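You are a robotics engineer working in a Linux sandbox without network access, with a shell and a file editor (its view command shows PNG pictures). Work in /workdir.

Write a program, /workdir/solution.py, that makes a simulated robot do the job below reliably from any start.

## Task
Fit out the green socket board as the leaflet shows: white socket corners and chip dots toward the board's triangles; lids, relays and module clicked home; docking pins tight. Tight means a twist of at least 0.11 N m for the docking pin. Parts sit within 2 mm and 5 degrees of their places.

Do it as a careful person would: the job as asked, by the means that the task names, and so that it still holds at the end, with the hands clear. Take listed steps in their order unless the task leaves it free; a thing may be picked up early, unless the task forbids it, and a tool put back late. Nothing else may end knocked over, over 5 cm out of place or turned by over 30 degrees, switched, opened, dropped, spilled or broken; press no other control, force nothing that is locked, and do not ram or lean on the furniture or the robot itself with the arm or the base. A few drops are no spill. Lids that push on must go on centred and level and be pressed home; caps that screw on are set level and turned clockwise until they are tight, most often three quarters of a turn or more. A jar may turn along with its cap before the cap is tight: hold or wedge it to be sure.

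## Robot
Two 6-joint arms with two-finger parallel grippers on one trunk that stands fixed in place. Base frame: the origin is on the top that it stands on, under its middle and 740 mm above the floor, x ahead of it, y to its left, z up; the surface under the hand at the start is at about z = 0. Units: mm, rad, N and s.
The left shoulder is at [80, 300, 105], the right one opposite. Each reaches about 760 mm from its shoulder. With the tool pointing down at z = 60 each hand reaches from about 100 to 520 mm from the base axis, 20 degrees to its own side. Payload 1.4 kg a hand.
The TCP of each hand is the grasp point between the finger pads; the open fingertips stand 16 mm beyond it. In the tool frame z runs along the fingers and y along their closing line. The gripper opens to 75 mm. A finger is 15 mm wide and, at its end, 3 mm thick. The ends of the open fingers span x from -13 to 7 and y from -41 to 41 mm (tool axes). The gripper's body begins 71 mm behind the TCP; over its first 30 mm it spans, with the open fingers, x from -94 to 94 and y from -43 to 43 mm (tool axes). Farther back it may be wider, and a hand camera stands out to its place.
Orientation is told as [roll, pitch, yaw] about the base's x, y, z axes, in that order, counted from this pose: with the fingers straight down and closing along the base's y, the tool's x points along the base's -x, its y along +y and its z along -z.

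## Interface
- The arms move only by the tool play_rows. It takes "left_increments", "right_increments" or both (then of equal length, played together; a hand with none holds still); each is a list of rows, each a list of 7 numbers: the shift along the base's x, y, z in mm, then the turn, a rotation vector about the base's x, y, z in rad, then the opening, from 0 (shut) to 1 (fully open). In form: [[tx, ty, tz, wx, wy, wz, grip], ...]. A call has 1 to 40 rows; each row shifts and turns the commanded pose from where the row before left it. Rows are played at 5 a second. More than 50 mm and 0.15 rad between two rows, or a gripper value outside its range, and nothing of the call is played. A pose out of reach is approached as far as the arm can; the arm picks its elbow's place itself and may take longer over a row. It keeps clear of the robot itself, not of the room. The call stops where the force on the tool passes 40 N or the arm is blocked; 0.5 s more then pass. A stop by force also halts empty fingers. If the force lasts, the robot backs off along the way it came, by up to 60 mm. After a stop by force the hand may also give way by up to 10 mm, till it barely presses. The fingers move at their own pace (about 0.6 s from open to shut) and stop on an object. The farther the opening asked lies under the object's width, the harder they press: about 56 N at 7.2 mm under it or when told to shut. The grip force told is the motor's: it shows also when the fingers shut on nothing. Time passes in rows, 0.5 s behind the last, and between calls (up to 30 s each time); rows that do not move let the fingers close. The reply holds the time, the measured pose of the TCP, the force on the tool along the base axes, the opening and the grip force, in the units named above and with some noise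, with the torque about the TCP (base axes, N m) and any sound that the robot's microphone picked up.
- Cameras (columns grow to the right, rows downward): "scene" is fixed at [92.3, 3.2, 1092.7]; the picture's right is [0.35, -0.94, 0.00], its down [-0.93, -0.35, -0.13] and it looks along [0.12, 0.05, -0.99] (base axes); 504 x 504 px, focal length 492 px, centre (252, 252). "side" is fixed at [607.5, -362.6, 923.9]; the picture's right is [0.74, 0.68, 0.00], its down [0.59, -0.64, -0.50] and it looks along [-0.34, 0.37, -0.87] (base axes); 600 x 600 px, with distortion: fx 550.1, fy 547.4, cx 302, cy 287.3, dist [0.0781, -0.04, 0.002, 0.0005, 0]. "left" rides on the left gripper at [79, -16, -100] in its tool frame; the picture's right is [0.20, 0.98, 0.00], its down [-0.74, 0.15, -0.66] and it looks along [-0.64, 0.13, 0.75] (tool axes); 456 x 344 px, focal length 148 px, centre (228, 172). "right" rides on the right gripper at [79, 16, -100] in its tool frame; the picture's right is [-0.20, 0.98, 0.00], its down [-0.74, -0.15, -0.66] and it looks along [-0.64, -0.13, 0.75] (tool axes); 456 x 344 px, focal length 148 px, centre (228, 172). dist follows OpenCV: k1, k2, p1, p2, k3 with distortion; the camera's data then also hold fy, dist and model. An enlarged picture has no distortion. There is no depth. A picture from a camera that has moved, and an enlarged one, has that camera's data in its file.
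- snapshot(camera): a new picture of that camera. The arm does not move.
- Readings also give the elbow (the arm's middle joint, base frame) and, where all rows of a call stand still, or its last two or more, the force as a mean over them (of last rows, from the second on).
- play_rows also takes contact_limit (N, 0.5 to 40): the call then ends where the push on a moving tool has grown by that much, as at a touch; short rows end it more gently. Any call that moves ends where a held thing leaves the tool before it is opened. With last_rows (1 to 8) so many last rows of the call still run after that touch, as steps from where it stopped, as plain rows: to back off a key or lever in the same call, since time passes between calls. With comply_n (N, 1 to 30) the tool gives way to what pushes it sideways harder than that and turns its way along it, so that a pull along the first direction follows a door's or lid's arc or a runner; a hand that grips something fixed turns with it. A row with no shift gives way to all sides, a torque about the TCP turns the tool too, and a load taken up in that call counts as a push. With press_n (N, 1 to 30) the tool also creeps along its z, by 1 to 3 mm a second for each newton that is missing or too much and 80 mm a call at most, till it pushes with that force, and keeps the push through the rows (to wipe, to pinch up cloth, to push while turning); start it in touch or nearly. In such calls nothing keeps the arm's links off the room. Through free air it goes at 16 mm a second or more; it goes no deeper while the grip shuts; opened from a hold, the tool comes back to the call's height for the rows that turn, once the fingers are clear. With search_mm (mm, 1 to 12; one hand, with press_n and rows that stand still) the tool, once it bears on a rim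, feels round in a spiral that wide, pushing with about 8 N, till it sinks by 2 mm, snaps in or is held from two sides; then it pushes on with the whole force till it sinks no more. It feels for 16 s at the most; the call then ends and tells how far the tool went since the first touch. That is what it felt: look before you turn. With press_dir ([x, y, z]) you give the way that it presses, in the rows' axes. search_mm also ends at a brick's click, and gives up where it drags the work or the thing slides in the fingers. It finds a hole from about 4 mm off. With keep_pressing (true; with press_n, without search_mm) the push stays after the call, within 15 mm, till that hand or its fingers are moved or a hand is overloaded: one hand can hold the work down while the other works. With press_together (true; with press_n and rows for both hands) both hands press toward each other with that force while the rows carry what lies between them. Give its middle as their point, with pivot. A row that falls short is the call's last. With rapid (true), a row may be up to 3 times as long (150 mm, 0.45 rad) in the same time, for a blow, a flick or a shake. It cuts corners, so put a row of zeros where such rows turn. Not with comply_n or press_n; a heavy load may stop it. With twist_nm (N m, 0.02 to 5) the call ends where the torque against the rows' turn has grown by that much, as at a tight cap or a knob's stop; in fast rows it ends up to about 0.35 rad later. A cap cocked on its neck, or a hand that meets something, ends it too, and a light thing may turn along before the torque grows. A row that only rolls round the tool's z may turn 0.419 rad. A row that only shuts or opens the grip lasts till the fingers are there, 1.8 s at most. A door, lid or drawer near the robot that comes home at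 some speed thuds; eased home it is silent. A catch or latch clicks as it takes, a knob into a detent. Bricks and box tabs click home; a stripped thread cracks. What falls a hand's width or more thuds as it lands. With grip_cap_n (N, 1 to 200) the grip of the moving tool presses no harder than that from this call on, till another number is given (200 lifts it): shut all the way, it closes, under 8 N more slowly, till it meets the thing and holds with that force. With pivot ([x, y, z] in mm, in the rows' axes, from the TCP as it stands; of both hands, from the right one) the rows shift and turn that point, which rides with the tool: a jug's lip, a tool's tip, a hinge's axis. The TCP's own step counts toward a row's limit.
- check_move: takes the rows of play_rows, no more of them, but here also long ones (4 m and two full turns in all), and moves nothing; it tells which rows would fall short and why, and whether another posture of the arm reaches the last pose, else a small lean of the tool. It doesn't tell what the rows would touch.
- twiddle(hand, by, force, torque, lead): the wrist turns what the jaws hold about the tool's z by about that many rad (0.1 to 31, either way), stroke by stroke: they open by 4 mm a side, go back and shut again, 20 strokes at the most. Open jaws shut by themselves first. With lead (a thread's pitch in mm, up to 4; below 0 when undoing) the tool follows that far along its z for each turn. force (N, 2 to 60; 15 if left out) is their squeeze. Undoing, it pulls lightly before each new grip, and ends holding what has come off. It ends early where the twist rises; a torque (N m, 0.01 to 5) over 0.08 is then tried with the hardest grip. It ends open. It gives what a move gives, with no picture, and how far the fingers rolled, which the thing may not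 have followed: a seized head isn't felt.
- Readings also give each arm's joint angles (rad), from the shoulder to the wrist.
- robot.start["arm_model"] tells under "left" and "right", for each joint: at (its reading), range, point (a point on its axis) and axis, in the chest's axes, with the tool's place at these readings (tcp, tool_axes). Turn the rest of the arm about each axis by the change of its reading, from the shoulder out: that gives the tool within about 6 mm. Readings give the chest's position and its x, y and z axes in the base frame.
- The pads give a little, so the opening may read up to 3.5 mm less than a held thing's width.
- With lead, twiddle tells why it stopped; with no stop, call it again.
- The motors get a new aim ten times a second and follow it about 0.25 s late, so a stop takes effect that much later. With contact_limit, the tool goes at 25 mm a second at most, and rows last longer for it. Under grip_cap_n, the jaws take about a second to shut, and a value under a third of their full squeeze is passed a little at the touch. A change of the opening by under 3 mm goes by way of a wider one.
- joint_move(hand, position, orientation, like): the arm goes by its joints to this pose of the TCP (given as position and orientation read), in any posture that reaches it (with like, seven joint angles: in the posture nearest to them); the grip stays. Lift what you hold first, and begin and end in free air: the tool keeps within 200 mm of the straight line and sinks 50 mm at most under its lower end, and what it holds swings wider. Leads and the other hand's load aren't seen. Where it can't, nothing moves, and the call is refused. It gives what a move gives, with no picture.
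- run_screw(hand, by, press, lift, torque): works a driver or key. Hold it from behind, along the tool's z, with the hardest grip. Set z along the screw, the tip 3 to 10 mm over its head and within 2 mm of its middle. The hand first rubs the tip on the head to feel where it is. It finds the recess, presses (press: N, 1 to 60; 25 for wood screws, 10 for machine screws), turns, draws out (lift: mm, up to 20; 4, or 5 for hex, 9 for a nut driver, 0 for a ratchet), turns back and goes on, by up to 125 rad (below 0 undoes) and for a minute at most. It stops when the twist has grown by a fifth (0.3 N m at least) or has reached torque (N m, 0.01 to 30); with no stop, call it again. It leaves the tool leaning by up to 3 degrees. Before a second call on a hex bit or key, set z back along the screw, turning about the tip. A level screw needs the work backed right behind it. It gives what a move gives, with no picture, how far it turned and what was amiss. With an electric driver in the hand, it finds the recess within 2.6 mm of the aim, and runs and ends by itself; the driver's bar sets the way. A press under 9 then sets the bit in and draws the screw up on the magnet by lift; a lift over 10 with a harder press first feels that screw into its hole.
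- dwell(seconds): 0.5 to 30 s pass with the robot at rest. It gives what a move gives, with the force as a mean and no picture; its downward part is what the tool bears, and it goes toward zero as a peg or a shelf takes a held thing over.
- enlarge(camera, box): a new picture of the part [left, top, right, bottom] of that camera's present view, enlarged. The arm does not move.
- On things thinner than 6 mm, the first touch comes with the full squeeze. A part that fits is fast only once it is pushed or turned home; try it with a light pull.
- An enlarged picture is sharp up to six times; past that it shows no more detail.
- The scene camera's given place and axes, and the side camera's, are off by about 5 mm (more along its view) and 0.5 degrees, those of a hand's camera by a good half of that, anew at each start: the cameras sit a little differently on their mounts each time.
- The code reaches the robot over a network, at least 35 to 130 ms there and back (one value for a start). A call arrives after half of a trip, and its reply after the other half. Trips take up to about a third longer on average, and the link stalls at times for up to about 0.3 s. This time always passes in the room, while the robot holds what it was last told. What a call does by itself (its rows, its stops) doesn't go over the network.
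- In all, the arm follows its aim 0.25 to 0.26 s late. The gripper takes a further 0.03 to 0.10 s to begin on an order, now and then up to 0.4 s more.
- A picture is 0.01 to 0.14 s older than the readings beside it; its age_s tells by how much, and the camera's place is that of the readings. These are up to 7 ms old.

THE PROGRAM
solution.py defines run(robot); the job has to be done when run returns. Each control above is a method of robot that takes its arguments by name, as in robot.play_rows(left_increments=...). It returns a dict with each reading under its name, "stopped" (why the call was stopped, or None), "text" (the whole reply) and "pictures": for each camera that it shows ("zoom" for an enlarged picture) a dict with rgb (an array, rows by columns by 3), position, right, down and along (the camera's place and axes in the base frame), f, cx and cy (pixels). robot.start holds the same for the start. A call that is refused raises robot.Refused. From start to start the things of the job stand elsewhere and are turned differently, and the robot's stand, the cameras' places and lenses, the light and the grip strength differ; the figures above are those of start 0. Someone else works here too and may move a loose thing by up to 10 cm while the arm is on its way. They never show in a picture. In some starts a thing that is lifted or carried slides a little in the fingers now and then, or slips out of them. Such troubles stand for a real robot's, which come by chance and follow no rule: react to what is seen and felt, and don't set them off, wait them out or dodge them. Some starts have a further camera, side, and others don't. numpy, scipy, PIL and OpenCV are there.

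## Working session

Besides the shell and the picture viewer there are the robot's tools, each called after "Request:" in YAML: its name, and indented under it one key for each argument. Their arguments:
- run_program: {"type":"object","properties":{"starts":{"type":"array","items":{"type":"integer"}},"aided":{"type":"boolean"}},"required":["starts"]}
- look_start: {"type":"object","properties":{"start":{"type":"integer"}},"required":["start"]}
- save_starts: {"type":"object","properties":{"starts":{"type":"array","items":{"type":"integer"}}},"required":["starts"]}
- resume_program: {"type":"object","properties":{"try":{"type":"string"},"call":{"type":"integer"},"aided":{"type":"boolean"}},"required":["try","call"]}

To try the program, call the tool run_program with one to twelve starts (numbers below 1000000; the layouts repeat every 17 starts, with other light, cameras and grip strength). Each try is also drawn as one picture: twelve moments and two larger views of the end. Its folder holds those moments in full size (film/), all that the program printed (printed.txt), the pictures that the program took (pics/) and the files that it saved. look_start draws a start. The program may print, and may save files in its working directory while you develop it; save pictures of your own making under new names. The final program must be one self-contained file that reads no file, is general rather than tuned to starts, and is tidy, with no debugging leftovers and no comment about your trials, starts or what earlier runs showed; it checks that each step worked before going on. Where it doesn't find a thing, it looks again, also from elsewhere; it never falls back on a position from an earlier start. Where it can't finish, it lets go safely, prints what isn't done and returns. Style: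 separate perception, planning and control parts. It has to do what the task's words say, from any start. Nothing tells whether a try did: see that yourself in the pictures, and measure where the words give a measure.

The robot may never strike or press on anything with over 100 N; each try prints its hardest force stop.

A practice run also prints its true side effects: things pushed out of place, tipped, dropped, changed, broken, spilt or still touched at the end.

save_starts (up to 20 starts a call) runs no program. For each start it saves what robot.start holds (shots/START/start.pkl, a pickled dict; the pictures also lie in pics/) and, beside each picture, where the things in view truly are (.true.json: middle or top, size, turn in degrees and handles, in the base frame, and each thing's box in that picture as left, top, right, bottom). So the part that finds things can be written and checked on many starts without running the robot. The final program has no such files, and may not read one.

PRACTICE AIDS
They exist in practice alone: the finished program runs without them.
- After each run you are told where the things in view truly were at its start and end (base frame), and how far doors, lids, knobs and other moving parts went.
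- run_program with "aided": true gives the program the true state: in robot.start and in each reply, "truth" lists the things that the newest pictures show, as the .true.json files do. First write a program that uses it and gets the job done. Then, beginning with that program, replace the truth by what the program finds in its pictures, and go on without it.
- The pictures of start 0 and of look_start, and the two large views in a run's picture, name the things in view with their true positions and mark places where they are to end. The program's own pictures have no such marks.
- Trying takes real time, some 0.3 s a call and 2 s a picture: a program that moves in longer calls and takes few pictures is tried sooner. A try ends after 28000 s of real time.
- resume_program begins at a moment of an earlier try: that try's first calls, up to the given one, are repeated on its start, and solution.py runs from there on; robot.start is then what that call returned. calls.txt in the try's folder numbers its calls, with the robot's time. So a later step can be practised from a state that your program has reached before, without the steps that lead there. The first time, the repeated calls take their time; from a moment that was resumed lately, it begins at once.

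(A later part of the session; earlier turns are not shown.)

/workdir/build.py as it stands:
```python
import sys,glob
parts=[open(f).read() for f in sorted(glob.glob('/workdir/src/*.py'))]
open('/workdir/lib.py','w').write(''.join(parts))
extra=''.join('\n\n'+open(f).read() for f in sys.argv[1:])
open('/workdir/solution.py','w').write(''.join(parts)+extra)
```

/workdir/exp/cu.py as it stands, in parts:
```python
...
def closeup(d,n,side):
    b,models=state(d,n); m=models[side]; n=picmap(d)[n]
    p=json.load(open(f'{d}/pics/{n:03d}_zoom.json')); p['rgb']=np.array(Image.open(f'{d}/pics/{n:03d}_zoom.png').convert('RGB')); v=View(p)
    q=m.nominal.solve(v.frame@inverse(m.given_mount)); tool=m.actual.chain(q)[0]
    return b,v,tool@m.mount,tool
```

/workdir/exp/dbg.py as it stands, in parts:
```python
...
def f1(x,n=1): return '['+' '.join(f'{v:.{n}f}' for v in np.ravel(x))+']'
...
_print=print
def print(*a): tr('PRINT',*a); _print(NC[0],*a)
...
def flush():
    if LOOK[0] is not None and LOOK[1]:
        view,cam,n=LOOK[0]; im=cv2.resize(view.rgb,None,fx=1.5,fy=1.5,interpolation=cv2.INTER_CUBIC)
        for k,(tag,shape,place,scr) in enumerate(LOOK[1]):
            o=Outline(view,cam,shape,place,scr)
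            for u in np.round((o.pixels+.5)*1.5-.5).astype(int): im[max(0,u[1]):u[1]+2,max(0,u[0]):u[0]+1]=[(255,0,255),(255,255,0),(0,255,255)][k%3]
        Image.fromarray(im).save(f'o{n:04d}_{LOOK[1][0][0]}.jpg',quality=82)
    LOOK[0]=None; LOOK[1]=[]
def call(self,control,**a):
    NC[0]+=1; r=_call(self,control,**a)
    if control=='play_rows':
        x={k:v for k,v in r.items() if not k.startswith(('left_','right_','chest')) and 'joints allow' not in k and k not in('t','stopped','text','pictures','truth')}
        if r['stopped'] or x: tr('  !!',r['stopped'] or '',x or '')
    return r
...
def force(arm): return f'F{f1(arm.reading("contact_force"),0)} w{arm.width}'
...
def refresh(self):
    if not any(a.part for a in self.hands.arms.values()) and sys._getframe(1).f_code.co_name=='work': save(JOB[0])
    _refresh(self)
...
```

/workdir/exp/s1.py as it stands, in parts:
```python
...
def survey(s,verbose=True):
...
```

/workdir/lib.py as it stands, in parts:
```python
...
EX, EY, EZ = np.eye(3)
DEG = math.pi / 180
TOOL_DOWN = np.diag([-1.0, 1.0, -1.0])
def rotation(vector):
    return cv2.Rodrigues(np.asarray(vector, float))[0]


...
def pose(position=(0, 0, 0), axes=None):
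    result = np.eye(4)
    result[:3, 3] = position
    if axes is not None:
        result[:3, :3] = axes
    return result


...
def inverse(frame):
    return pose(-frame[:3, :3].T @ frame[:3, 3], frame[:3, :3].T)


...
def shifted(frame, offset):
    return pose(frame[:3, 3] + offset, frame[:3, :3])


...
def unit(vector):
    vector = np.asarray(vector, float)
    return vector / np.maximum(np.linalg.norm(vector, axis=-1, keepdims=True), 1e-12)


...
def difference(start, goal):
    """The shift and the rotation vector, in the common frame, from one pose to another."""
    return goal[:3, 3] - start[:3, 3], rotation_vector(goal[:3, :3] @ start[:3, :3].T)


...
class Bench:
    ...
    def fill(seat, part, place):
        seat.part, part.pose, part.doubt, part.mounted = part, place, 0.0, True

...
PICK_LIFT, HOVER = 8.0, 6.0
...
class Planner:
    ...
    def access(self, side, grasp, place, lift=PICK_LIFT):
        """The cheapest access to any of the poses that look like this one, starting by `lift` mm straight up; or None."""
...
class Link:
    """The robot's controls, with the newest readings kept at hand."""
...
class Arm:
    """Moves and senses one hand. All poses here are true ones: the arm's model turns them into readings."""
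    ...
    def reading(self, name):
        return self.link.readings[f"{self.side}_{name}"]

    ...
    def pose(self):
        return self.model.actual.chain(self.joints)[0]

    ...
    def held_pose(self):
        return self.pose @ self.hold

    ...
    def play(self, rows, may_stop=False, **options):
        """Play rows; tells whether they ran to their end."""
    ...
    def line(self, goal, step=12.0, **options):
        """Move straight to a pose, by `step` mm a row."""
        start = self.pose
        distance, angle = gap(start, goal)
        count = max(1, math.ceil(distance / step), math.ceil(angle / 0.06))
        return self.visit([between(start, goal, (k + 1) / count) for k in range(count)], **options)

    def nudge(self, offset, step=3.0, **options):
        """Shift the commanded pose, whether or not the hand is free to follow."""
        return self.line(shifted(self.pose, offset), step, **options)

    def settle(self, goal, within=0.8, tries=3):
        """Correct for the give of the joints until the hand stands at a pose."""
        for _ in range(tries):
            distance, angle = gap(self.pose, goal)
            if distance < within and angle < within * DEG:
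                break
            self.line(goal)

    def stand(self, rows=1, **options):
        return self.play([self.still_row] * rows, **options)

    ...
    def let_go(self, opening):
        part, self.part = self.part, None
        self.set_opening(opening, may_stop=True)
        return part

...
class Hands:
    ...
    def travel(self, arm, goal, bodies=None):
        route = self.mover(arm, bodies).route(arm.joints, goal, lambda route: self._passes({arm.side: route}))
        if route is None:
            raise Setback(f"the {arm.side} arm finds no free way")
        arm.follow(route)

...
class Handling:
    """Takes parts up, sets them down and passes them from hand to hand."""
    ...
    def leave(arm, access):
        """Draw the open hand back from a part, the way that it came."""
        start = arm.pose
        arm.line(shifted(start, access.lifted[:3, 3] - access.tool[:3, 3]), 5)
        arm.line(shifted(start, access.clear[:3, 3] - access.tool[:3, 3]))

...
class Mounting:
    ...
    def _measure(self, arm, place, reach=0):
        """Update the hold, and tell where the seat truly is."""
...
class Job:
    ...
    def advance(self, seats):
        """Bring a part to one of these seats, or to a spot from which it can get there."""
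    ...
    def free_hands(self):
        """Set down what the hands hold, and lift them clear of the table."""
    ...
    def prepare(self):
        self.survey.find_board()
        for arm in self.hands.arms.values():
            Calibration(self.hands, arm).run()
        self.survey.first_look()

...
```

```bash
cd /workdir && cat > exp/fr.py <<'EOF'
def run(robot):
    link=Link(robot); arm=Arm(link,'left'); out=open('out.txt','w')
    pos=(400,120,110); yaw=math.atan2(pos[1]-300,pos[0]-80); R=rotation(EZ*yaw)
    goal=pose(pos,R@TOOL_DOWN); arm.line(goal,30); arm.settle(goal)
    def series(name,calls,**o):
        p0=np.array(arm.reading('position')); c=np.zeros(3); E=[]; F=[]
        for rows in calls:
            arm.play([[*map(float,R@r),0,0,0,1.0] for r in rows],may_stop=True,**o); c=c+np.sum(rows,0)
            E.append(R.T@(np.array(arm.reading('position'))-p0)-c); F.append(R.T@arm.reading('contact_force'))
        E=np.array(E);F=np.array(F)
        print(name,file=out)
        for k,n in enumerate('rtz'): print('  ',n,' '.join(f'{v:5.1f}' for v in E[:,k]),'| F',' '.join(f'{v:3.0f}' for v in F[:,k]),file=out)
        out.flush()
    Z=np.zeros(3); N=12
    series('still',[[Z]]*N)
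    series('tiny 0.02 z',[[-EZ*.02]]*N)
    series('0.3 z',[[-EZ*.3]]*N)
    series('1 z',[[-EZ*1]]*N)
    series('1 z +still',[[EZ*1,Z,Z]]*N)
    series('1 z in 5 rows',[[-EZ*.2]*5]*N)
    series('1 z contact_limit',[[EZ*1]]*N,contact_limit=30)
    series('0.5 r',[[EX*.5]]*N)
    series('up down',[[EZ*8,-EZ*4,-EZ*3,-EZ*1]]*N)
    series('out in',[[EX*8,-EX*4,-EX*3,-EX*1]]*N)
    series('4 z in 4 rows',[[EZ*1]*4]*6+[[-EZ*1]*4]*6)
    series('comply',[[-EZ*1]]*N,comply_n=30)
EOF
python3 build.py exp/fr.py
```

```text
(no output)
```

Request:
run_program:
  starts: [0]

```text
start 0: the program ran to its end; ended at 152 s after 145 calls; force stops 0; side effects: none; picture: runs/023_start0/film.png
truly, at the start (base frame, mm): test socket middle [490.0, 48.0, 8.0], turned 68.0 degrees; set-up chip middle [305.0, -132.0, 23.0], turned -180.0 degrees; heat sink middle [498.0, 192.0, 14.0], turned -33.0 degrees; test socket middle [321.0, 342.0, 8.0], turned -106.0 degrees; set-up chip middle [305.0, -204.0, 23.0], turned -90.0 degrees; heat sink middle [534.0, 399.0, 14.0], turned -66.0 degrees; socket lid middle [200.0, 9.0, 9.0], turned 153.0 degrees; docking pin middle [141.0, 128.0, 26.0], turned -175.0 degrees; socket lid middle [457.0, 368.0, 9.0], turned -122.0 degrees; docking pin middle [177.0, -191.0, 26.0], turned 22.0 degrees; plug-in relay middle [483.0, -130.0, 16.0], turned 135.0 degrees; plug-in relay middle [562.0, -244.0, 16.0], turned 65.0 degrees; plug-in relay middle [500.0, -44.0, 16.0], turned -81.0 degrees; plug-in relay middle [277.0, -61.0, 11.0], turned 100.0 degrees; memory module middle [498.0, -205.0, 6.0], turned 94.0 degrees; relay and chip board middle [365.0, -168.0, 11.0], turned -90.0 degrees
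truly, at the end (base frame, mm): test socket middle [490.0, 48.0, 8.0], turned 68.0 degrees; set-up chip middle [305.0, -132.0, 23.0], turned -180.0 degrees; heat sink middle [498.0, 192.0, 14.0], turned -33.0 degrees; test socket middle [321.0, 342.0, 8.0], turned -106.0 degrees; set-up chip middle [305.0, -204.0, 23.0], turned -90.0 degrees; heat sink middle [534.0, 399.0, 14.0], turned -66.0 degrees; socket lid middle [200.0, 9.0, 9.0], turned 153.0 degrees; docking pin middle [141.0, 128.0, 26.0], turned -175.0 degrees; socket lid middle [457.0, 368.0, 9.0], turned -122.0 degrees; docking pin middle [177.0, -191.0, 26.0], turned 22.0 degrees; plug-in relay middle [483.0, -130.0, 16.0], turned 135.0 degrees; plug-in relay middle [562.0, -244.0, 16.0], turned 65.0 degrees; plug-in relay middle [500.0, -44.0, 16.0], turned -81.0 degrees; plug-in relay middle [277.0, -61.0, 11.0], turned 100.0 degrees; memory module middle [498.0, -205.0, 6.0], turned 94.0 degrees; socket board middle [365.0, 70.0, 14.0], turned -90.0 degrees
```

```bash
cd /workdir && cat runs/023_start0/out.txt
```

```text
still
   r   0.0   0.0   0.0   0.0   0.0  -0.0  -0.0  -0.1  -0.1  -0.1  -0.1  -0.1 | F   1   1   1   1   2   1   0   0   0   1   0  -0
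   t   0.0   0.0   0.0   0.0   0.0   0.1   0.1   0.0   0.0   0.0   0.0   0.0 | F  -0  -1  -1  -0   1  -1  -1   1  -0   0  -0  -0
   z  -0.2  -0.2  -0.2  -0.2  -0.2  -0.3  -0.3  -0.3  -0.3  -0.3  -0.3  -0.3 | F   0  -0   1   1  -1   0   0   0   0   0   2  -0
tiny 0.02 z
   r   0.0   0.0   0.0   0.0   0.0   0.0   0.0   0.0   0.0   0.0   0.0   0.0 | F  -0  -0  -0  -0   1   0   0   0  -0  -1  -0   0
   t   0.0   0.0   0.0   0.0   0.0   0.0   0.0   0.0   0.0   0.0   0.0   0.0 | F   0  -0  -1  -0  -0  -1  -0   0  -1  -1   0   1
   z   0.0   0.0   0.1   0.1   0.1   0.1   0.1   0.2   0.2   0.2   0.2   0.2 | F  -1   2   1   0  -1   0   0   1   0   0  -0   0
0.3 z
   r   0.0   0.0   0.0   0.2   0.2   0.1  -0.7  -0.7  -0.8  -0.6  -0.6  -0.6 | F   1  -0   4  -2  -1   6   2   1   1   2   3   2
   t   0.0   0.0  -0.1  -0.2  -0.2  -0.0  -0.4  -0.4  -0.4  -0.8  -0.8  -0.8 | F  -0  -1  -0   1   0  -0   1   0   1   1   1   1
   z   0.2   0.5   0.6   0.7   1.0   1.1   0.5   0.8   1.1  -0.1   0.2   0.5 | F  -0   0  -0   1  -1   2   1   0   1   1   1   0
1 z
   r  -0.0  -0.4  -0.4  -0.0   0.5  -0.1  -0.2  -0.0   0.0   0.0  -0.1  -0.1 | F   2  -4   0   2  -4   4   5  -4   1   9   3   9
   t   0.4   0.8   0.6   0.2   0.1   0.0   0.3   0.1  -0.1   0.0   0.5   0.6 | F  -0  -0  -0  -0  -1   0  -0   0   1   1   0  -0
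   z   0.3  -0.3   0.8   0.4   0.9  -0.6  -0.5  -1.2   0.0  -0.1   0.4  -0.2 | F   0  -1  -1   0  -1   1   0  -1  -0   2   0   2
1 z +still
   r  -0.1  -0.1   0.1   0.9   0.9   1.4   1.5   1.0   0.7   1.5   1.9   2.3 | F   5  -1  -1  -3  -4  -4  -4  -4  -3  -4  -4  -5
   t   0.0  -0.0  -0.4  -0.8  -0.8  -0.3  -0.3  -0.7  -0.3  -0.5  -0.7  -0.9 | F   0   0   0   0  -1   1  -1   1  -0  -1  -0   0
   z  -1.2  -0.5  -0.1   0.1   0.2   0.9  -0.1   0.8   0.7   1.1   0.3   0.2 | F   1  -1  -1  -0  -2  -1  -1  -1  -2  -1  -2  -2
1 z in 5 rows
   r  -1.8  -2.2  -2.1  -2.5  -3.1  -1.8  -2.4  -2.3  -2.6  -2.3  -2.6  -2.2 | F   1   4   4  -8   4   2   3   3   4  -3   4   3
   t   0.3   0.1   0.5   0.1   0.1  -0.2   0.2   0.6   0.3   0.3   0.6   0.3 | F  -1   0  -0  -1   0   1  -0   0  -1  -0  -0   1
   z  -0.9  -0.4  -0.6  -0.1  -0.3   0.0   0.2   0.3   0.2   0.3  -0.8  -0.3 | F   2   1   1  -2   2   1   1   2   1  -0   1   1
1 z contact_limit
   r   0.4   0.8   0.5   0.6   0.8   0.7   0.6   1.0   0.7   0.6   0.5   0.7 | F  -2  -2  -8  -2  -8  -4  -2  -5  -5  -7  -5  -8
   t  -0.0  -0.4  -0.2   0.2  -0.2   0.3   0.4   0.1   0.3  -0.4  -0.2   0.5 | F  -1   0  -1  -0  -1   0   0   0   0   0  -0  -1
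   z  -0.3   0.0  -0.4  -0.4   0.7   0.4   0.1   0.1   0.4   0.6   0.6   0.9 | F  -1  -2  -3  -1  -4  -2  -2  -1  -2  -2  -2  -4
0.5 r
   r   0.0  -0.4   0.4   0.5   0.0  -0.0  -0.4  -0.5   0.0  -0.5  -1.0  -1.4 | F  -6  -4  -5  -4  -4  -6  -4  -6  -5  -4  -5  -5
   t  -0.2  -0.1   0.0  -0.1  -0.2  -0.4  -0.3  -0.5  -0.1  -0.1  -0.1  -0.0 | F  -1   0  -0  -0  -1  -0  -1  -0  -0   0  -0   1
   z   0.2   0.2   0.4  -0.3  -0.3  -0.1   0.0  -0.4   0.0   0.0   0.0   0.0 | F  -3  -2  -2  -1  -2  -1  -2  -0  -1  -2  -2  -2
up down
   r  -0.5   0.2  -0.5  -0.6   0.0   0.2  -0.3   0.7   0.2   0.3   0.2   0.5 | F   5   2   2   1   4   3   5   0   6   6   5   8
   t  -0.2  -0.3  -0.3  -0.1   0.0  -0.3  -0.1   0.0   0.2  -0.4  -0.1   0.3 | F   0   1  -0   0   0   0  -0  -0   1  -1   1   1
   z  -1.1  -0.1  -0.2  -1.3  -0.6  -0.8  -0.8   0.6  -1.4  -1.6  -1.1  -1.9 | F   2   1   0  -1   1   1   0   2   2   2   1   3
out in
   r  -0.6  -0.4  -0.4  -1.2  -1.8  -1.4  -0.7   0.0  -0.3  -0.8  -0.6  -0.8 | F   6   6   9   2  -1   6   5   6   5   5   5  10
   t  -0.5  -0.5  -0.9  -0.6  -0.4  -0.6  -0.2  -0.1   0.7   0.6   0.7   0.7 | F   0  -0   0  -1   1  -0   0   0   0   0  -1   0
   z   0.8   0.0   0.5   0.4   0.4   0.7   0.5   0.5   0.6   0.1  -0.2   1.3 | F   0   2   2  -1  -1   2   1   1   1   1   2   2
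4 z in 4 rows
   r   1.1   0.9   0.8   0.2  -0.2  -1.5  -1.7  -2.2  -1.7  -1.7  -1.4  -2.0 | F   6  -4  -1  -3   2   3   1  -6  -3   4   3   8
   t  -0.3  -0.6  -0.1   0.2  -0.0   0.1  -0.1  -0.3  -0.2  -0.6   0.1  -0.3 | F  -0   1  -1  -1   0  -0  -1  -0  -1   1  -0  -0
   z   0.2  -0.5  -0.2  -2.1  -3.7  -5.3  -3.1  -2.8  -2.5  -3.0  -3.6  -3.3 | F   2  -2  -3  -1   1  -0   0  -2  -1   1   1   2
comply
   r   0.1   0.4   0.7   0.4   0.5   0.5   0.2   0.4   0.7   0.3   0.5   0.0 | F  -2   1   4   5  -3   9  -0   4   4   4   3   5
   t  -0.0  -0.3   0.3   0.1  -0.3  -0.2  -0.2   0.3   0.0  -0.2   0.3   0.1 | F   1   0   0   1   0   1   0  -1  -0   0   1   0
   z   0.8  -0.1  -0.1   0.3  -0.3   0.3  -0.4   0.2   0.2  -0.3   0.4  -0.4 | F  -1  -1   2   1  -2   2   0   0   1   1   0   0
```

```bash
cd /workdir
cat > cfg.py <<'EOF'
def hook(job):
    def run():
        job.prepare(); M=job.mounting; link=job.hands.link; rng=np.random.default_rng(1)
        for step in (job.steps[5],job.steps[7]):
            job.survey.refresh()
            def mount(arm,seat,access):
                kind=seat.kind; place=access.place
                job.hands.travel(arm,access.clear); arm.line(access.lifted,8); arm.stand()
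                sight=unit((place[:3,3]-(arm.pose@arm.model.mount)[:3,3])*[1,1,0]); across=np.cross(EZ,sight)
                def rep(tag):
                    g=M._measure(arm,place); s,r=difference(g,arm.held_pose)
                    _print(f'  {tag} along {s@sight:.1f} across {s@across:.1f} h {s[2]:.1f} rot {f1(r/DEG)} {force(arm)} hold {f1(arm.hold[:3,3])}')
                for k in range(12):
                    size=(5,8,6.5)[k%3]; ang=rng.uniform(0,2*math.pi); off=(sight*math.cos(ang)+across*math.sin(ang))*(1.3 if k<6 else 2.2)
                    for h in (4,3,3):
                        goal=shifted(M._measure(arm,place,5 if h==4 else 0),off); arm.line(shifted(goal,EZ*(kind.plug+h))@inverse(arm.hold),3)
                    arm.nudge(-EZ*6,1.5,may_stop=True)
                    _print(kind.name,arm.side,'trial',k,'size',size); rep('before'); t=link.readings['t']; c=link.clicks
                    r=link.call('play_rows',**{f'{arm.side}_increments':[arm.still_row]*3},press_n=22,search_mm=size,press_dir=[0,0,-1])
                    _print('  ',f"{r['t']-t:.1f}s",r['stopped'],r.get('heard'),{k:v for k,v in r.items() if not k.startswith(('left_','right_','chest')) and k not in('t','stopped','text','pictures','heard')})
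                    rep('after')
                    if k==11 and link.clicks>c: break
                    for _ in range(6):
                        arm.nudge(EZ*8,2,may_stop=True)
                        if arm.held_pose[2,3]-place[2,3]>kind.plug+2: break
                    arm.line(shifted(goal,EZ*(kind.plug+HOVER))@inverse(arm.hold),3); arm.stand()
                else:
                    job.free_hands(); return
                part=arm.let_go(access.opening); Handling.leave(arm,access); job.bench.fill(seat,part,place); job.bench.parts.append(part)
            M.mount=mount
            try: job.advance(step[:1])
            except Setback as e: _print('setback',e); job.free_hands()
    job.run=run
CFG={'hook':hook}
EOF
python3 build.py exp/dbg.py
```

```text
(no output)
```

Request:
run_program:
  starts: [3,4]

```text
start 3: the program crashed; ended at 170 s after 154 calls; force stops 1, the hardest at 59 N; side effects: lb relay2 is still touched; picture: runs/024_start3/film.png
truly, at the start (base frame, mm): test socket middle [215.0, 147.0, 8.0], turned -22.0 degrees; set-up chip middle [306.0, -225.0, 23.0], turned 180.0 degrees; heat sink middle [421.0, 165.0, 14.0], turned 13.0 degrees; test socket middle [100.0, 159.0, 8.0], turned -138.0 degrees; set-up chip middle [306.0, -297.0, 23.0], turned -90.0 degrees; heat sink middle [470.0, 239.0, 14.0], turned -176.0 degrees; socket lid middle [256.0, 324.0, 9.0], turned 87.0 degrees; docking pin middle [212.0, 20.0, 26.0], turned 20.0 degrees; socket lid middle [303.0, 197.0, 9.0], turned -13.0 degrees; docking pin middle [232.0, -284.0, 26.0], turned 135.0 degrees; plug-in relay middle [395.0, -450.0, 16.0], turned 170.0 degrees; plug-in relay middle [481.0, 174.0, 16.0], turned -52.0 degrees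; plug-in relay middle [444.0, -383.0, 16.0], turned 79.0 degrees; plug-in relay middle [479.0, -2.0, 16.0], turned -49.0 degrees; memory module middle [339.0, -399.0, 6.0], turned -60.0 degrees; relay and chip board middle [366.0, -261.0, 11.0], turned -90.0 degrees
truly, at the end (base frame, mm): test socket middle [215.0, 147.0, 8.0], turned -22.0 degrees; set-up chip middle [306.0, -225.0, 23.0], turned 180.0 degrees; heat sink middle [421.0, 165.0, 14.0], turned 13.0 degrees; test socket middle [100.0, 159.0, 8.0], turned -138.0 degrees; set-up chip middle [306.0, -297.0, 23.0], turned -90.0 degrees; heat sink middle [470.0, 239.0, 14.0], turned -176.0 degrees; socket lid middle [256.0, 324.0, 9.0], turned 87.0 degrees; docking pin middle [151.0, 92.0, 10.0], turned 3.0 degrees; socket lid middle [303.0, 197.0, 9.0], turned -13.0 degrees; docking pin middle [232.0, -284.0, 26.0], turned 135.0 degrees; plug-in relay middle [395.0, -450.0, 16.0], turned 170.0 degrees; plug-in relay middle [481.0, 174.0, 16.0], turned -52.0 degrees; plug-in relay middle [219.0, -48.0, 42.0], turned -180.0 degrees; plug-in relay middle [479.0, -2.0, 16.0], turned -49.0 degrees; memory module middle [339.0, -399.0, 6.0], turned -60.0 degrees; socket board middle [172.0, -28.0, 14.0], turned -158.0 degrees
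d [2.8 -0.2 27.1]
setback the board is not where it was
calls 154 t 169.6 real 294 cpu 24
Traceback (most recent call last):
  File "<string>", line 31, in run
  File "solution.py", line 2527, in advance
    self.mounting.mount(arm, seat, step)
    ~~~~~~~~~~~~~~~~~~~^^^^^^^^^^^^^^^^^
  File "<string>", line 16, in mount
  File "solution.py", line 2650, in g
    try: r=f(self,*a,**k)
           ~^^^^^^^^^^^^^
  File "solution.py", line 2328, in _measure
    return self.sight_board(arm, view, camera, [(kind.screen, fit.pose, 0.7)], reach) @ place
           ~~~~~~~~~~~~~~~~^^^^^^^^^^^^^^^^^^^^^^^^^^^^^^^^^^^^^^^^^^^^^^^^^^^^^^^^^^
  File "solution.py", line 2309, in sight_board
    return self.sight_board(arm, view, camera, screens, 10)
           ~~~~~~~~~~~~~~~~^^^^^^^^^^^^^^^^^^^^^^^^^^^^^^^^
  File "solution.py", line 2311, in sight_board
    raise Setback("the board is not where it was")
<run_path>.Setback: the board is not where it was

During handling of the above exception, another exception occurred:

Traceback (most recent call last):
  File "solution.py", line 2721, in run
    try: job.run()
         ~~~~~~~^^
  File "<string>", line 32, in run
  File "solution.py", line 2545, in free_hands
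    self.handling.set_down(arm, access)
    ~~~~~~~~~~~~~~~~~~~~~~^^^^^^^^^^^^^
  File "solution.py", line 2650, in g
    try: r=f(self,*a,**k)
           ~^^^^^^^^^^^^^
  File "solution.py", line 2251, in set_down
    arm.settle(shifted(tool, EZ * 5))
    ~~~~~~~~~~^^^^^^^^^^^^^^^^^^^^^^^
  File "solution.py", line 1848, in settle
    self.line(goal)
    ~~~~~~~~~^^^^^^
  File "solution.py", line 1836, in line
    return self.visit([between(start, goal, (k + 1) / count) for k in range(count)], **options)
           ~~~~~~~~~~^^^^^^^^^^^^^^^^^^^^^^^^^^^^^^^^^^^^^^^^^^^^^^^^^^^^^^^^^^^^^^^^^^^^^^^^^^
  File "solution.py", line 1829, in visit
    return self.play(self.rows(steps), **options)
           ~~~~~~~~~^^^^^^^^^^^^^^^^^^^^^^^^^^^^^
  File "solution.py", line 1816, in play
    raise Setback(f"the {self.side} arm was stopped: {stopped}")
<run_path>.Setback: the right arm was stopped: stopped in row 2 (right hand): the force on the tool passed its limit at 59 N (the readings are from after the stop); the commanded pose is now the measured one

start 4: the program crashed; ended at 168 s after 163 calls; force stops 1, the hardest at 41 N; side effects: lb relay2 is still touched; picture: runs/024_start4/film.png
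truly, at the start (base frame, mm): test socket middle [354.0, 211.0, 8.0], turned -66.0 degrees; set-up chip middle [292.0, -212.0, 23.0], turned -176.0 degrees; heat sink middle [440.0, 198.0, 14.0], turned -80.0 degrees; test socket middle [144.0, 147.0, 8.0], turned 27.0 degrees; set-up chip middle [297.0, -284.0, 23.0], turned -86.0 degrees; heat sink middle [210.0, 333.0, 14.0], turned -3.0 degrees; socket lid middle [243.0, 162.0, 9.0], turned 70.0 degrees; docking pin middle [349.0, -371.0, 26.0], turned -36.0 degrees; socket lid middle [382.0, 302.0, 9.0], turned 93.0 degrees; docking pin middle [548.0, -359.0, 26.0], turned -29.0 degrees; plug-in relay middle [180.0, -355.0, 16.0], turned -48.0 degrees; plug-in relay middle [497.0, -252.0, 16.0], turned 59.0 degrees; plug-in relay middle [175.0, 6.0, 16.0], turned -23.0 degrees; plug-in relay middle [178.0, -308.0, 16.0], turned -25.0 degrees; memory module middle [208.0, -183.0, 6.0], turned -89.0 degrees; thumb nut middle [381.0, 395.0, 17.0], turned -90.0 degrees
truly, at the end (base frame, mm): test socket middle [354.0, 211.0, 8.0], turned -66.0 degrees; set-up chip middle [295.0, -230.0, 23.0], turned -174.0 degrees; heat sink middle [440.0, 198.0, 14.0], turned -80.0 degrees; test socket middle [144.0, 147.0, 8.0], turned 27.0 degrees; set-up chip middle [303.0, -301.0, 23.0], turned -84.0 degrees; heat sink middle [210.0, 333.0, 14.0], turned -3.0 degrees; socket lid middle [243.0, 162.0, 9.0], turned 70.0 degrees; docking pin middle [349.0, -371.0, 26.0], turned -36.0 degrees; socket lid middle [382.0, 302.0, 9.0], turned 93.0 degrees; docking pin middle [548.0, -359.0, 26.0], turned -29.0 degrees; plug-in relay middle [180.0, -355.0, 16.0], turned -48.0 degrees; plug-in relay middle [497.0, -252.0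, 16.0], turned 59.0 degrees; plug-in relay middle [226.0, -11.0, 40.0], turned -6.0 degrees; plug-in relay middle [178.0, -308.0, 16.0], turned -25.0 degrees; memory module middle [208.0, -183.0, 6.0], turned -89.0 degrees; socket board middle [284.0, -71.0, 14.0], turned -10.0 degrees
old [-2.0 0.6 28.2]
setback the board is not where it was
calls 163 t 167.9 real 289 cpu 28
Traceback (most recent call last):
  File "<string>", line 31, in run
  File "solution.py", line 2527, in advance
    self.mounting.mount(arm, seat, step)
    ~~~~~~~~~~~~~~~~~~~^^^^^^^^^^^^^^^^^
  File "<string>", line 16, in mount
  File "solution.py", line 2650, in g
    try: r=f(self,*a,**k)
           ~^^^^^^^^^^^^^
  File "solution.py", line 2328, in _measure
    return self.sight_board(arm, view, camera, [(kind.screen, fit.pose, 0.7)], reach) @ place
           ~~~~~~~~~~~~~~~~^^^^^^^^^^^^^^^^^^^^^^^^^^^^^^^^^^^^^^^^^^^^^^^^^^^^^^^^^^
  File "solution.py", line 2309, in sight_board
    return self.sight_board(arm, view, camera, screens, 10)
           ~~~~~~~~~~~~~~~~^^^^^^^^^^^^^^^^^^^^^^^^^^^^^^^^
  File "solution.py", line 2311, in sight_board
    raise Setback("the board is not where it was")
<run_path>.Setback: the board is not where it was

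During handling of the above exception, another exception occurred:

Traceback (most recent call last):
  File "solution.py", line 2721, in run
    try: job.run()
         ~~~~~~~^^
  File "<string>", line 32, in run
  File "solution.py", line 2545, in free_hands
    self.handling.set_down(arm, access)
    ~~~~~~~~~~~~~~~~~~~~~~^^^^^^^^^^^^^
  File "solution.py", line 2650, in g
    try: r=f(self,*a,**k)
           ~^^^^^^^^^^^^^
  File "solution.py", line 2251, in set_down
    arm.settle(shifted(tool, EZ * 5))
    ~~~~~~~~~~^^^^^^^^^^^^^^^^^^^^^^^
  File "solution.py", line 1848, in settle
    self.line(goal)
    ~~~~~~~~~^^^^^^
  File "solution.py", line 1836, in line
    return self.visit([between(start, goal, (k + 1) / count) for k in range(count)], **options)
           ~~~~~~~~~~^^^^^^^^^^^^^^^^^^^^^^^^^^^^^^^^^^^^^^^^^^^^^^^^^^^^^^^^^^^^^^^^^^^^^^^^^^
  File "solution.py", line 1829, in visit
    return self.play(self.rows(steps), **options)
           ~~~~~~~~~^^^^^^^^^^^^^^^^^^^^^^^^^^^^^
  File "solution.py", line 1816, in play
    raise Setback(f"the {self.side} arm was stopped: {stopped}")
<run_path>.Setback: the left arm was stopped: stopped in row 2 (left hand): the force on the tool passed its limit at 41 N (the readings are from after the stop); the commanded pose is now the measured one
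```

```bash
cd /workdir && for s in 3 4; do cut -c1-400 runs/024_start$s/printed.txt | head -24; echo; done; tail -32 runs/024_start3/trace.txt | cut -c1-200 | head -24
```

```text
orange relay right trial 0 size 5
  before along -1.7 across -1.3 h 5.5 rot [-0.6 0.4 0.2] F[5 3 5] w15.0 hold [2.9 -0.6 26.9]
   17.4s None None {"right joints allow a turn about the tool's z of": [2.967, -1.222], 'the right tool went since the first touch': [-0.7, 0.7, 0.1]}
  after along -0.7 across -1.7 h 5.2 rot [-1.1 -3.3 -0.7] F[-2 -6 11] w15.0 hold [2.4 -0.6 27.4]
orange relay right trial 1 size 8
  before along 0.4 across -0.6 h 5.0 rot [-0.4 0.6 0.1] F[5 4 5] w15.0 hold [2.3 -0.5 27.5]
   14.4s stopped in row 3 (right hand): it sank and bears again, or is held from two sides; the commanded pose is now the measured one snap {"right joints allow a turn about the tool's z of": [2.967, -1.222], 'the right tool went since the first touch': [-0.1, 3.2, -6.9], 'stopped in row 3 (right hand)': 'it sank and bears again, or is held from two sides; the commanded pose is now the measured on
  after along 2.6 across 0.5 h -1.7 rot [-0.9 1.3 0.2] F[-6 -4 0] w15.0 hold [2.8 -0.2 27.1]
setback the board is not where it was
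calls 154 t 169.6 real 294 cpu 24
Traceback (most recent call last):
  File "<string>", line 31, in run
  File "solution.py", line 2527, in advance
    self.mounting.mount(arm, seat, step)
    ~~~~~~~~~~~~~~~~~~~^^^^^^^^^^^^^^^^^
  File "<string>", line 16, in mount
  File "solution.py", line 2650, in g
    try: r=f(self,*a,**k)
           ~^^^^^^^^^^^^^
  File "solution.py", line 2328, in _measure
    return self.sight_board(arm, view, camera, [(kind.screen, fit.pose, 0.7)], reach) @ place
           ~~~~~~~~~~~~~~~~^^^^^^^^^^^^^^^^^^^^^^^^^^^^^^^^^^^^^^^^^^^^^^^^^^^^^^^^^^
  File "solution.py", line 2309, in sight_board
    return self.sight_board(arm, view, camera, screens, 10)

orange relay left trial 0 size 5
  before along -1.1 across 1.4 h 5.0 rot [0.0 -0.6 0.2] F[2 -2 1] w15.0 hold [-1.7 0.4 27.8]
   17.4s None None {"left joints allow a turn about the tool's z of": [1.047, -2.967], 'the left tool went since the first touch': [-1.0, 0.6, 0.1]}
  after along -1.4 across 1.7 h 4.6 rot [-0.5 -2.9 -0.1] F[-3 2 8] w15.0 hold [-1.7 0.5 27.9]
orange relay left trial 1 size 8
  before along 0.7 across -1.2 h 4.9 rot [0.2 0.1 -0.1] F[8 -6 1] w15.0 hold [-1.8 0.2 27.9]
   5.0s stopped in row 3 (left hand): it sank and bears again, or is held from two sides; the commanded pose is now the measured one snap {"left joints allow a turn about the tool's z of": [1.047, -2.967], 'the left tool went since the first touch': [0.0, -0.7, -5.7], 'stopped in row 3 (left hand)': 'it sank and bears again, or is held from two sides; the commanded pose is now the measured one'}
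  after along 2.3 across 0.4 h -2.8 rot [0.4 -1.3 -0.4] F[6 -6 7] w15.0 hold [-2.0 0.6 28.2]
setback the board is not where it was
calls 163 t 167.9 real 289 cpu 28
Traceback (most recent call last):
  File "<string>", line 31, in run
  File "solution.py", line 2527, in advance
    self.mounting.mount(arm, seat, step)
    ~~~~~~~~~~~~~~~~~~~^^^^^^^^^^^^^^^^^
  File "<string>", line 16, in mount
  File "solution.py", line 2650, in g
    try: r=f(self,*a,**k)
           ~^^^^^^^^^^^^^
  File "solution.py", line 2328, in _measure
    return self.sight_board(arm, view, camera, [(kind.screen, fit.pose, 0.7)], reach) @ place
           ~~~~~~~~~~~~~~~~^^^^^^^^^^^^^^^^^^^^^^^^^^^^^^^^^^^^^^^^^^^^^^^^^^^^^^^^^^
  File "solution.py", line 2309, in sight_board
    return self.sight_board(arm, view, camera, screens, 10)

    raise Setback("the board is not where it was")
<run_path>.Setback: the board is not where it was

During handling of the above exception, another exception occurred:

Traceback (most recent call last):
  File "solution.py", line 2721, in run
    try: job.run()
         ~~~~~~~^^
  File "<string>", line 32, in run
  File "solution.py", line 2545, in free_hands
    self.handling.set_down(arm, access)
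    ~~~~~~~~~~~~~~~~~~~~~~^^^^^^^^^^^^^
  File "solution.py", line 2650, in g
    try: r=f(self,*a,**k)
           ~^^^^^^^^^^^^^
  File "solution.py", line 2251, in set_down
    arm.settle(shifted(tool, EZ * 5))
    ~~~~~~~~~~^^^^^^^^^^^^^^^^^^^^^^^
  File "solution.py", line 1848, in settle
    self.line(goal)
    ~~~~~~~~~^^^^^^
  File "solution.py", line 1836, in line
    return self.visit([between(start, goal, (k + 1) / count) for k in range(count)], **options)
```

```bash
cd /workdir
cat src/78_screwing.py src/62_routes.py src/60_clearance.py
```

```text
class Screwing:
    """Turns a docking pin, which the hand has just set into its bush, down its thread until it is tight."""

    GRIP, TWIST = 35.0, 0.22    # N and N m: the fingers slip at well over this twist, and well under what strips the thread
    OPENING, STEP, PITCH = 30.0, 0.13, 1.0
    STROKES = 24

    def __init__(self, mounting, arm, seat, place):
        self.mounting, self.hands, self.bench = mounting, mounting.hands, mounting.bench
        self.arm, self.seat, self.place = arm, seat, place
        self.clutter = Clutter(self.bench.bodies())

    def _arc(self, arm, tool, axis, direction):
        """The poses through which the tool can turn about the pin, until something is in the way."""
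        mover, poses = Mover(arm.model, self.clutter, self.OPENING), []
        for angle in np.arange(1, 48) * self.STEP * direction:
            turned = pose(axis) @ turn(EZ, angle) @ pose(-axis) @ tool
            if not mover.fits(turned, -1.0) or arm.model.actual.margin(turned) < 0.12:
                break
            poses.append(turned)
        return poses

    def _grip_pose(self, arm, goal, height):
        """The upright tool round the pin's collar, at the present roll."""
        yaw = yaw_of(pose(axes=arm.pose[:3, :3] @ TOOL_DOWN))
        return pose(goal[:3, 3] + EZ * (height + PIN.floor + 0.5 + TIP), rotation(EZ * yaw) @ TOOL_DOWN)

    def _stroke(self, arm, tool, axis):
        """Turn clockwise as far as the hand can go; tells the angle, and whether the twist stopped it."""
        arc = self._arc(arm, tool, axis, -1)
        sink = np.linspace(0.6, 0.6 + len(arc) * self.STEP * self.PITCH / (2 * math.pi), len(arc))
        before = arm.pose
        free = not arc or arm.visit([shifted(pose_, -EZ * z) for pose_, z in zip(arc, sink)], may_stop=True, twist_nm=self.TWIST)
        return -yaw_of(arm.pose @ inverse(before)) % (2 * math.pi), not free

    def _sight(self, arm, height):
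        """The seat's true pose, and how high over it the pin stands."""
        view, camera = arm.look(self.place[:3, 3] + EZ * 25, 50)
        fix = self.mounting.sight_board(arm, view, camera, [(PIN.screen, shifted(self.place, EZ * height), 2.0)], 4)
        goal = fix @ self.place
        fit = search_shape(PIN.shape, shifted(goal, EZ * height), spread([0.4, 0.4, 2], [3 * DEG, 3 * DEG, 0.1 * DEG]),
                           view, camera, 3, [arm.fingers(), (BOARD_SHAPE, fix @ self.bench.board, -0.3)])
        if fit.support < 0.4 or fit.pose[2, 2] < math.cos(8 * DEG):
            raise Setback(f"the {self.seat.name} does not stand in its bush")
        return goal, fit.pose[2, 3] - goal[2, 3]

    def _tighten(self, arm):
        height, stops = PIN_ENTRY, 0
        for _ in range(self.STROKES):
            goal, height = self._sight(arm, height)
            if stops >= 2 and height < 1.2:
                return True
            tool = self._grip_pose(arm, goal, max(height, 0))
            arc = [tool] + self._arc(arm, tool, goal[:3, 3], 1)
            arm.line(tool, 4)
            arm.visit(arc)
            arm.settle(arc[-1])
            arm.set_opening(0, grip_cap_n=self.GRIP)
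            if abs(arm.width - 19) > 2.5:
                raise Setback(f"the {arm.side} hand did not get hold of the {self.seat.name}")
            angle, stopped = self._stroke(arm, arc[-1], goal[:3, 3])
            stops = stops + 1 if stopped and (not stops or angle < 1.6) else int(stopped)
            arm.set_opening(self.OPENING, may_stop=True)
        return False

    def run(self):
        arm = self.arm
        try:
            self._stroke(arm, arm.pose, arm.held_pose[:3, 3])
            part = arm.let_go(self.OPENING)
            if not self._tighten(arm):
                raise Setback(f"the {self.seat.name} does not get tight")
            self.bench.fill(self.seat, part, self.place)
            self.bench.parts.append(part)
        finally:
            arm.part = None
            arm.set_opening(self.OPENING, may_stop=True, grip_cap_n=200)
            arm.nudge(EZ * 55, 10)


def arm_bodies(model, joints, opening):
    """An arm that stands still, as bodies for the other one to keep clear of."""
    tool, points, _ = model.actual.chain(joints)
    bodies = [(solid, tool, 8.0) for solid in hand_at(model.side, opening).solids]
    for start, end in zip(points[1:4], points[2:5]):
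        axes = Rotation.align_vectors([end - start], [EZ])[0].as_matrix()
        bodies.append((octagon(90, -40, np.linalg.norm(end - start) + 40), pose(start, axes), 5.0))
    return bodies + [(octagon(150, -60, 75), pose(points[2]), 5.0)]


class Mover:
    """One arm among the things on the table, with its fingers at some opening and perhaps a load."""

    JOINT_MARGIN = 0.04

    def __init__(self, model, clutter, opening, load=None, tips_on_table=False):
        self.arm, self.clutter = model.actual, clutter
        self.hand = hand_at(model.side, opening)
        self.points, self.margins = self.hand.points, self.hand.margins
        if load is not None:
            self.points, self.margins = np.concatenate([self.points, load]), np.append(self.margins, np.full(len(load), 0.5))
        self.off_table = self.points[:, 2] < (-4 if tips_on_table else np.inf)

    def reaches(self, tool):
        return self.arm.margin(tool) > self.JOINT_MARGIN

    def room(self, joints, enough):
        """How far the hand, its load and the arm stay from touching anything; `enough` at the most."""
        tool, axes, _ = self.arm.chain(joints)
        points = transform(tool, self.points)
        middles, radii = arm_balls(axes)
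        own = np.linalg.norm(points[::4, None] - middles[:6], axis=2) - radii[:6] - self.margins[::4, None] / 2
        return min(self.clutter.room(points, self.margins, enough), self.clutter.room(middles[4:], radii[4:], enough),
                   (points[:, 2] - self.margins)[self.off_table].min(), own.min())

    def fits(self, tool, room=0.0):
        return self.reaches(tool) and self.room(self.arm.solve(tool), room + 1) >= room

    def leaned(self, tool, pivot=None, room=None):
        """The pose, leaned about a point toward or away from the arm's base as little as it takes; else None."""
        pivot = tool[:3, 3] if pivot is None else pivot
        axis = np.cross(unit(np.append(pivot[:2] - self.arm.base, 0)), EZ)
        for lean in sorted(range(-45, 61, 3), key=abs):
            result = pose(pivot) @ turn(axis, lean * DEG) @ pose(-pivot) @ tool
            if self.reaches(result) if room is None else self.fits(result, room):
                return result
        return None

    def _lifted(self, joints, height, radius):
        tool = self.arm.chain(joints)[0]
        offset = tool[:2, 3] - self.arm.base
        position = self.arm.base + unit(offset) * np.clip(np.linalg.norm(offset), *radius)
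        result = self.leaned(pose([*position, max(height, tool[2, 3])], tool[:3, :3]))
        return joints if result is None else self.arm.solve(result)

    def _slack(self, route, worst):
        """The least room along a route beyond what is wanted, which is little at its ends; gives up below `worst`."""
        steps = np.array([route[0]] + joint_steps(self.arm, route, 14.0, 0.1))
        way = np.append(0, np.cumsum(np.abs(np.diff(steps, axis=0) * [350, 350, 300, 200, 170, 100]).max(1)))
        wanted = np.minimum(np.minimum(way, way[-1] - way) * 0.2 - 1.5, 12.0)
        slack = 0.0
        for joints, room in zip(steps[1:-1], wanted[1:-1]):
            slack = min(slack, self.room(joints, max(room, 0) + 1) - room)
            if slack < worst:
                break
        return slack

    def route(self, start, goal, allowed):
        """Joint waypoints from joint angles to a tool pose, over and round what is in the way; None if there are none."""
        end = self.arm.solve(goal)
        best, most = None, -10.0
        ways = [(height, radius) for radius in ((0, 999), (190, 400), (230, 300)) for height in (90, 115, 145, 200)]
        if gap(self.arm.chain(start)[0], goal)[0] < 45:
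            ways.insert(0, (0, (0, 999)))
        for height, radius in ways:
            route = [start, self._lifted(start, height, (0, 999)), self._lifted(start, height, radius),
                     self._lifted(end, height, radius), self._lifted(end, height, (0, 999)), end]
            slack = self._slack(route, most)
            if slack > most and allowed(route):
                best, most = route, slack
            if most >= 0:
                break
        return best


def joint_steps(arm, route, shift, spin):
    """Joint angles along a route, so close together that the tool's steps stay under these sizes."""
    steps = []
    for start, end in zip(route, route[1:]):
        if np.abs(end - start).max() < 1e-4:
            continue
        tools = [arm.chain(joints)[0] for joints in np.linspace(start, end, 5)]
        longest = np.max([gap(a, b) for a, b in zip(tools, tools[1:])], axis=0)
        steps += list(np.linspace(start, end, math.ceil(4.3 * (longest / [shift, spin]).max()) + 1)[1:])
    return steps or [route[-1]]


# ======================================================================
# Planning: keeping the hand, its load and the arm clear of things
# ======================================================================

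TIP = 16.0
FINGER_LEVELS = [(TIP, -6, 6, 0, 3), (2, -20, 6.5, 0, 5.3), (-19, -40, 7, 0, 9.5), (-33, -60, 7, 0, 16),
                 (-42, -94, 7, 0, 24), (-57, -94, 7, 0, 32)]


class Hand:
    """The room that a gripper takes at one opening: points in its tool frame, each with a distance to keep."""

    def __init__(self, side, opening):
        camera_y = -16 if side == "left" else 16
        rails = 112 + max(0, opening - 35)
        self.solids = finger_solids(opening, FINGER_LEVELS) + [box(100, rails, -80, -57, -40)]
        points = np.concatenate([surface_points(solid, 4 if solid.corners[:, 2].min() > 0 else 11) for solid in self.solids])
        points = np.unique(points.round(2), axis=0)
        balls = np.array([(-44, 0, -z, 42) for z in (100, 130, 160)] + [(84, camera_y, -106, 24)]
                         + [(x, camera_y / 2, -128 + x / 4, 14) for x in (0, 20, 40, 60)], float)
        self.solids += [octagon(76, -175, -80, -44), box(36, 36, -124, -88, 84, camera_y), box(80, 24, -138, -105, 30, camera_y / 2)]
        self.points = np.concatenate([points, balls[:, :3]])
        self.margins = np.concatenate([0.5 + 0.06 * (TIP - points[:, 2]), balls[:, 3]])

    @cached_property
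    def clutter(self):
        return Clutter((solid, np.eye(4), 0.0) for solid in self.solids)


@lru_cache(maxsize=None)
def _hand(side, opening):
    return Hand(side, opening)


def hand_at(side, opening):
    return _hand(side, round(opening))


def arm_balls(points):
    """Balls, as middles and radii, that cover the upper arm, the forearm and the wrist."""
    _, shoulder, elbow, wrist, side, _ = points
    middles = np.concatenate([np.linspace(shoulder, elbow, 6), np.linspace(elbow, wrist, 6)[1:], [side]])
    return middles, np.full(len(middles), 48.0)


class Clutter:
    """Convex bodies on the table, each given as a solid, its pose and how far to grow it."""

    def __init__(self, bodies):
        self.bodies = list(bodies)
        count = max([len(solid.planes) for solid, _, _ in self.bodies], default=1)
        self.planes = np.zeros((len(self.bodies), count, 4), np.float32)
        self.low, self.high = np.zeros((2, len(self.bodies), 3))
        for number, (solid, frame, grow) in enumerate(self.bodies):
            planes = solid.planes @ inverse(frame) - [0, 0, 0, grow]
            self.planes[number] = planes[np.arange(count) % len(planes)]
            corners = transform(frame, solid.corners)
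            self.low[number], self.high[number] = corners.min(0) - grow, corners.max(0) + grow

    def room(self, points, margins, enough=20.0):
        """The least distance of the points from any body, less their margins; `enough` at the most."""
        reach = (np.broadcast_to(margins, len(points)) + enough)[:, None]
        above, below = points + reach, points - reach
        bodies = np.flatnonzero(((self.low < above.max(0)) & (self.high > below.min(0))).all(1))
        if not len(bodies):
            return enough
        near = ((self.low[bodies, None] < above) & (self.high[bodies, None] > below)).all(2)
        body, point = np.nonzero(near)
        if not len(body):
            return enough
        planes = self.planes[bodies[body]]
        distance = (np.einsum("nkj,nj->nk", planes[..., :3], points[point]) + planes[..., 3]).max(1)
        return min(enough, (distance - reach[point, 0]).min() + enough)
```

```bash
cd /workdir && awk '$1>=2520 && $1<=6700' runs/021_start0/trace.txt | grep -v "fit_\|recognise" | cut -c1-190 | head -30; awk '$1>=1497 && $1<=3090' runs/021_start3/trace.txt | grep -v "fit_\|recognise" | cut -c1-190 | head -20
```

```text
2520  STATE 2520 t 2227.9 real 4185 cpu 159
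2531  choose (black relay in K4)
4316  = choose (black relay[220 -1 9](1, 0, 0), black relay in K4, Acc(left w16 gap6 lean0 at[204 0 9] c18.5))  cpu 64s
4316  pick black relay[220 -1 9](1, 0, 0) Acc(left w16 gap6 lean0 at[204 0 9] c18.5)
4327   = take True F[-1 1 -0] w15.1 
4330  = pick left  
4580  set_down left Acc(left w16 gap6 lean0 at[238 8 11] c17.9)
4594  STATE 4594 t 2524.8 real 4910 cpu 248
4605  choose (black relay in K4)
6457  = choose (black relay[225 0 11](1, 0, 0), black relay in K4, Acc(left w16 gap6 lean0 at[238 8 11] c18.5))  cpu 72s
6457  pick black relay[225 0 11](1, 0, 0) Acc(left w16 gap6 lean0 at[238 8 11] c18.5)
6468   = take True F[-1 2 0] w15.0 
6471  = pick left  
6678  set_down left Acc(left w16 gap6 lean1 at[238 8 11] c17.9)
6692  STATE 6692 t 2840.7 real 5659 cpu 354
1497  STATE 1497 t 1358.6 real 2459 cpu 113
1508  choose (black relay in K4)
3051  = choose (black relay[251 2 11](1, 0, 0), black relay in K4, Acc(right w16 gap6 lean8 at[236 2 11] c13.0))  cpu 66s
3051  pick black relay[251 2 11](1, 0, 0) Acc(right w16 gap6 lean8 at[236 2 11] c13.0)
3062   = take True F[1 3 -1] w15.4 
3065  = pick right  
3066  hand_over right Handover(w16 c12.8)
3076     search_shape 0.78 len 567 [1.0 -4.5 -0.6][-0.4 0.1 -1.3]
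3079     search_shape 0.82 len 620 [0.3 0.7 0.2][0.1 -0.1 -0.1]
3082     search_shape 0.82 len 562 [-0.6 -0.4 0.2][-0.0 0.0 -0.1]
3084   = take True F[-1 2 1] w14.9 
3089  = hand_over left  
3089  mount left black relay in K4 Acc(left w16 gap6 lean32 at[418 -96 19] c0.0 mounts)
```

```bash
cd /workdir && awk '$1>=1385 && $1<=1412' runs/021_start3/trace.txt | cut -c1-190 | head -30; awk '$1>=1186 && $1<=1221' runs/021_start3/trace.txt | cut -c1-190 | head -30
```

```text
1385   = _insert False  
1386   SETBACK the black relay in K4 does not go in
1386  PRINT Setback: the black relay in K4 does not go in.
1387  set_down right Acc(right w16 gap6 lean1 at[225 0 0] c0.0)
1390     fit_held 0.80 len 318 [0.3 -0.1 -0.3][0.0 -0.1 0.3]
1398  STATE 1398 t 1279.9 real 2288 cpu 105
1409  GONE black relay[225 0 16]
1409  found black relay[251 2 11](1, 0, 0) | missing [] spare 0
1409  choose (black relay in K2, black relay in K4)
1409  = choose (black relay[484 0 15], black relay in K2, Acc(left w16 gap6 lean16 at[484 0 -0] c1.0))  cpu 4s
1409  pick black relay[484 0 15] Acc(left w16 gap6 lean16 at[484 0 -0] c1.0)
1186   = _insert False  
1187   SETBACK the black relay in K2 does not go in
1187  PRINT Setback: the black relay in K2 does not go in.
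1188  set_down left Acc(left w16 gap6 lean9 at[225 0 0] c0.0)
1191     fit_held 0.84 len 448 [-0.3 -0.0 0.2][-0.1 0.2 0.0]
1197  STATE 1197 t 1114.2 real 1921 cpu 96
1208  choose (black relay in K2, black relay in K4)
1208  = choose (black relay[225 0 16], black relay in K4, Acc(right w16 gap6 lean0 at[225 0 0] c0.5))  
1208  pick black relay[225 0 16] Acc(right w16 gap6 lean0 at[225 0 0] c0.5)
1212     fit_resting 0.54 len 680 [-2.3 0.5 -0.0][-0.4 0.5 -1.4]
1212     recognise 0.54 len 679 (0, 0, 1)
1218   = take True F[-1 0 -0] w14.6 
1221     fit_held 0.81 len 310 [2.6 -0.7 -3.2][-0.0 0.8 0.0]
1221  = pick right  
1221  mount right black relay in K4 Acc(right w16 gap6 lean1 at[418 -96 19] c0.0 mounts)
```

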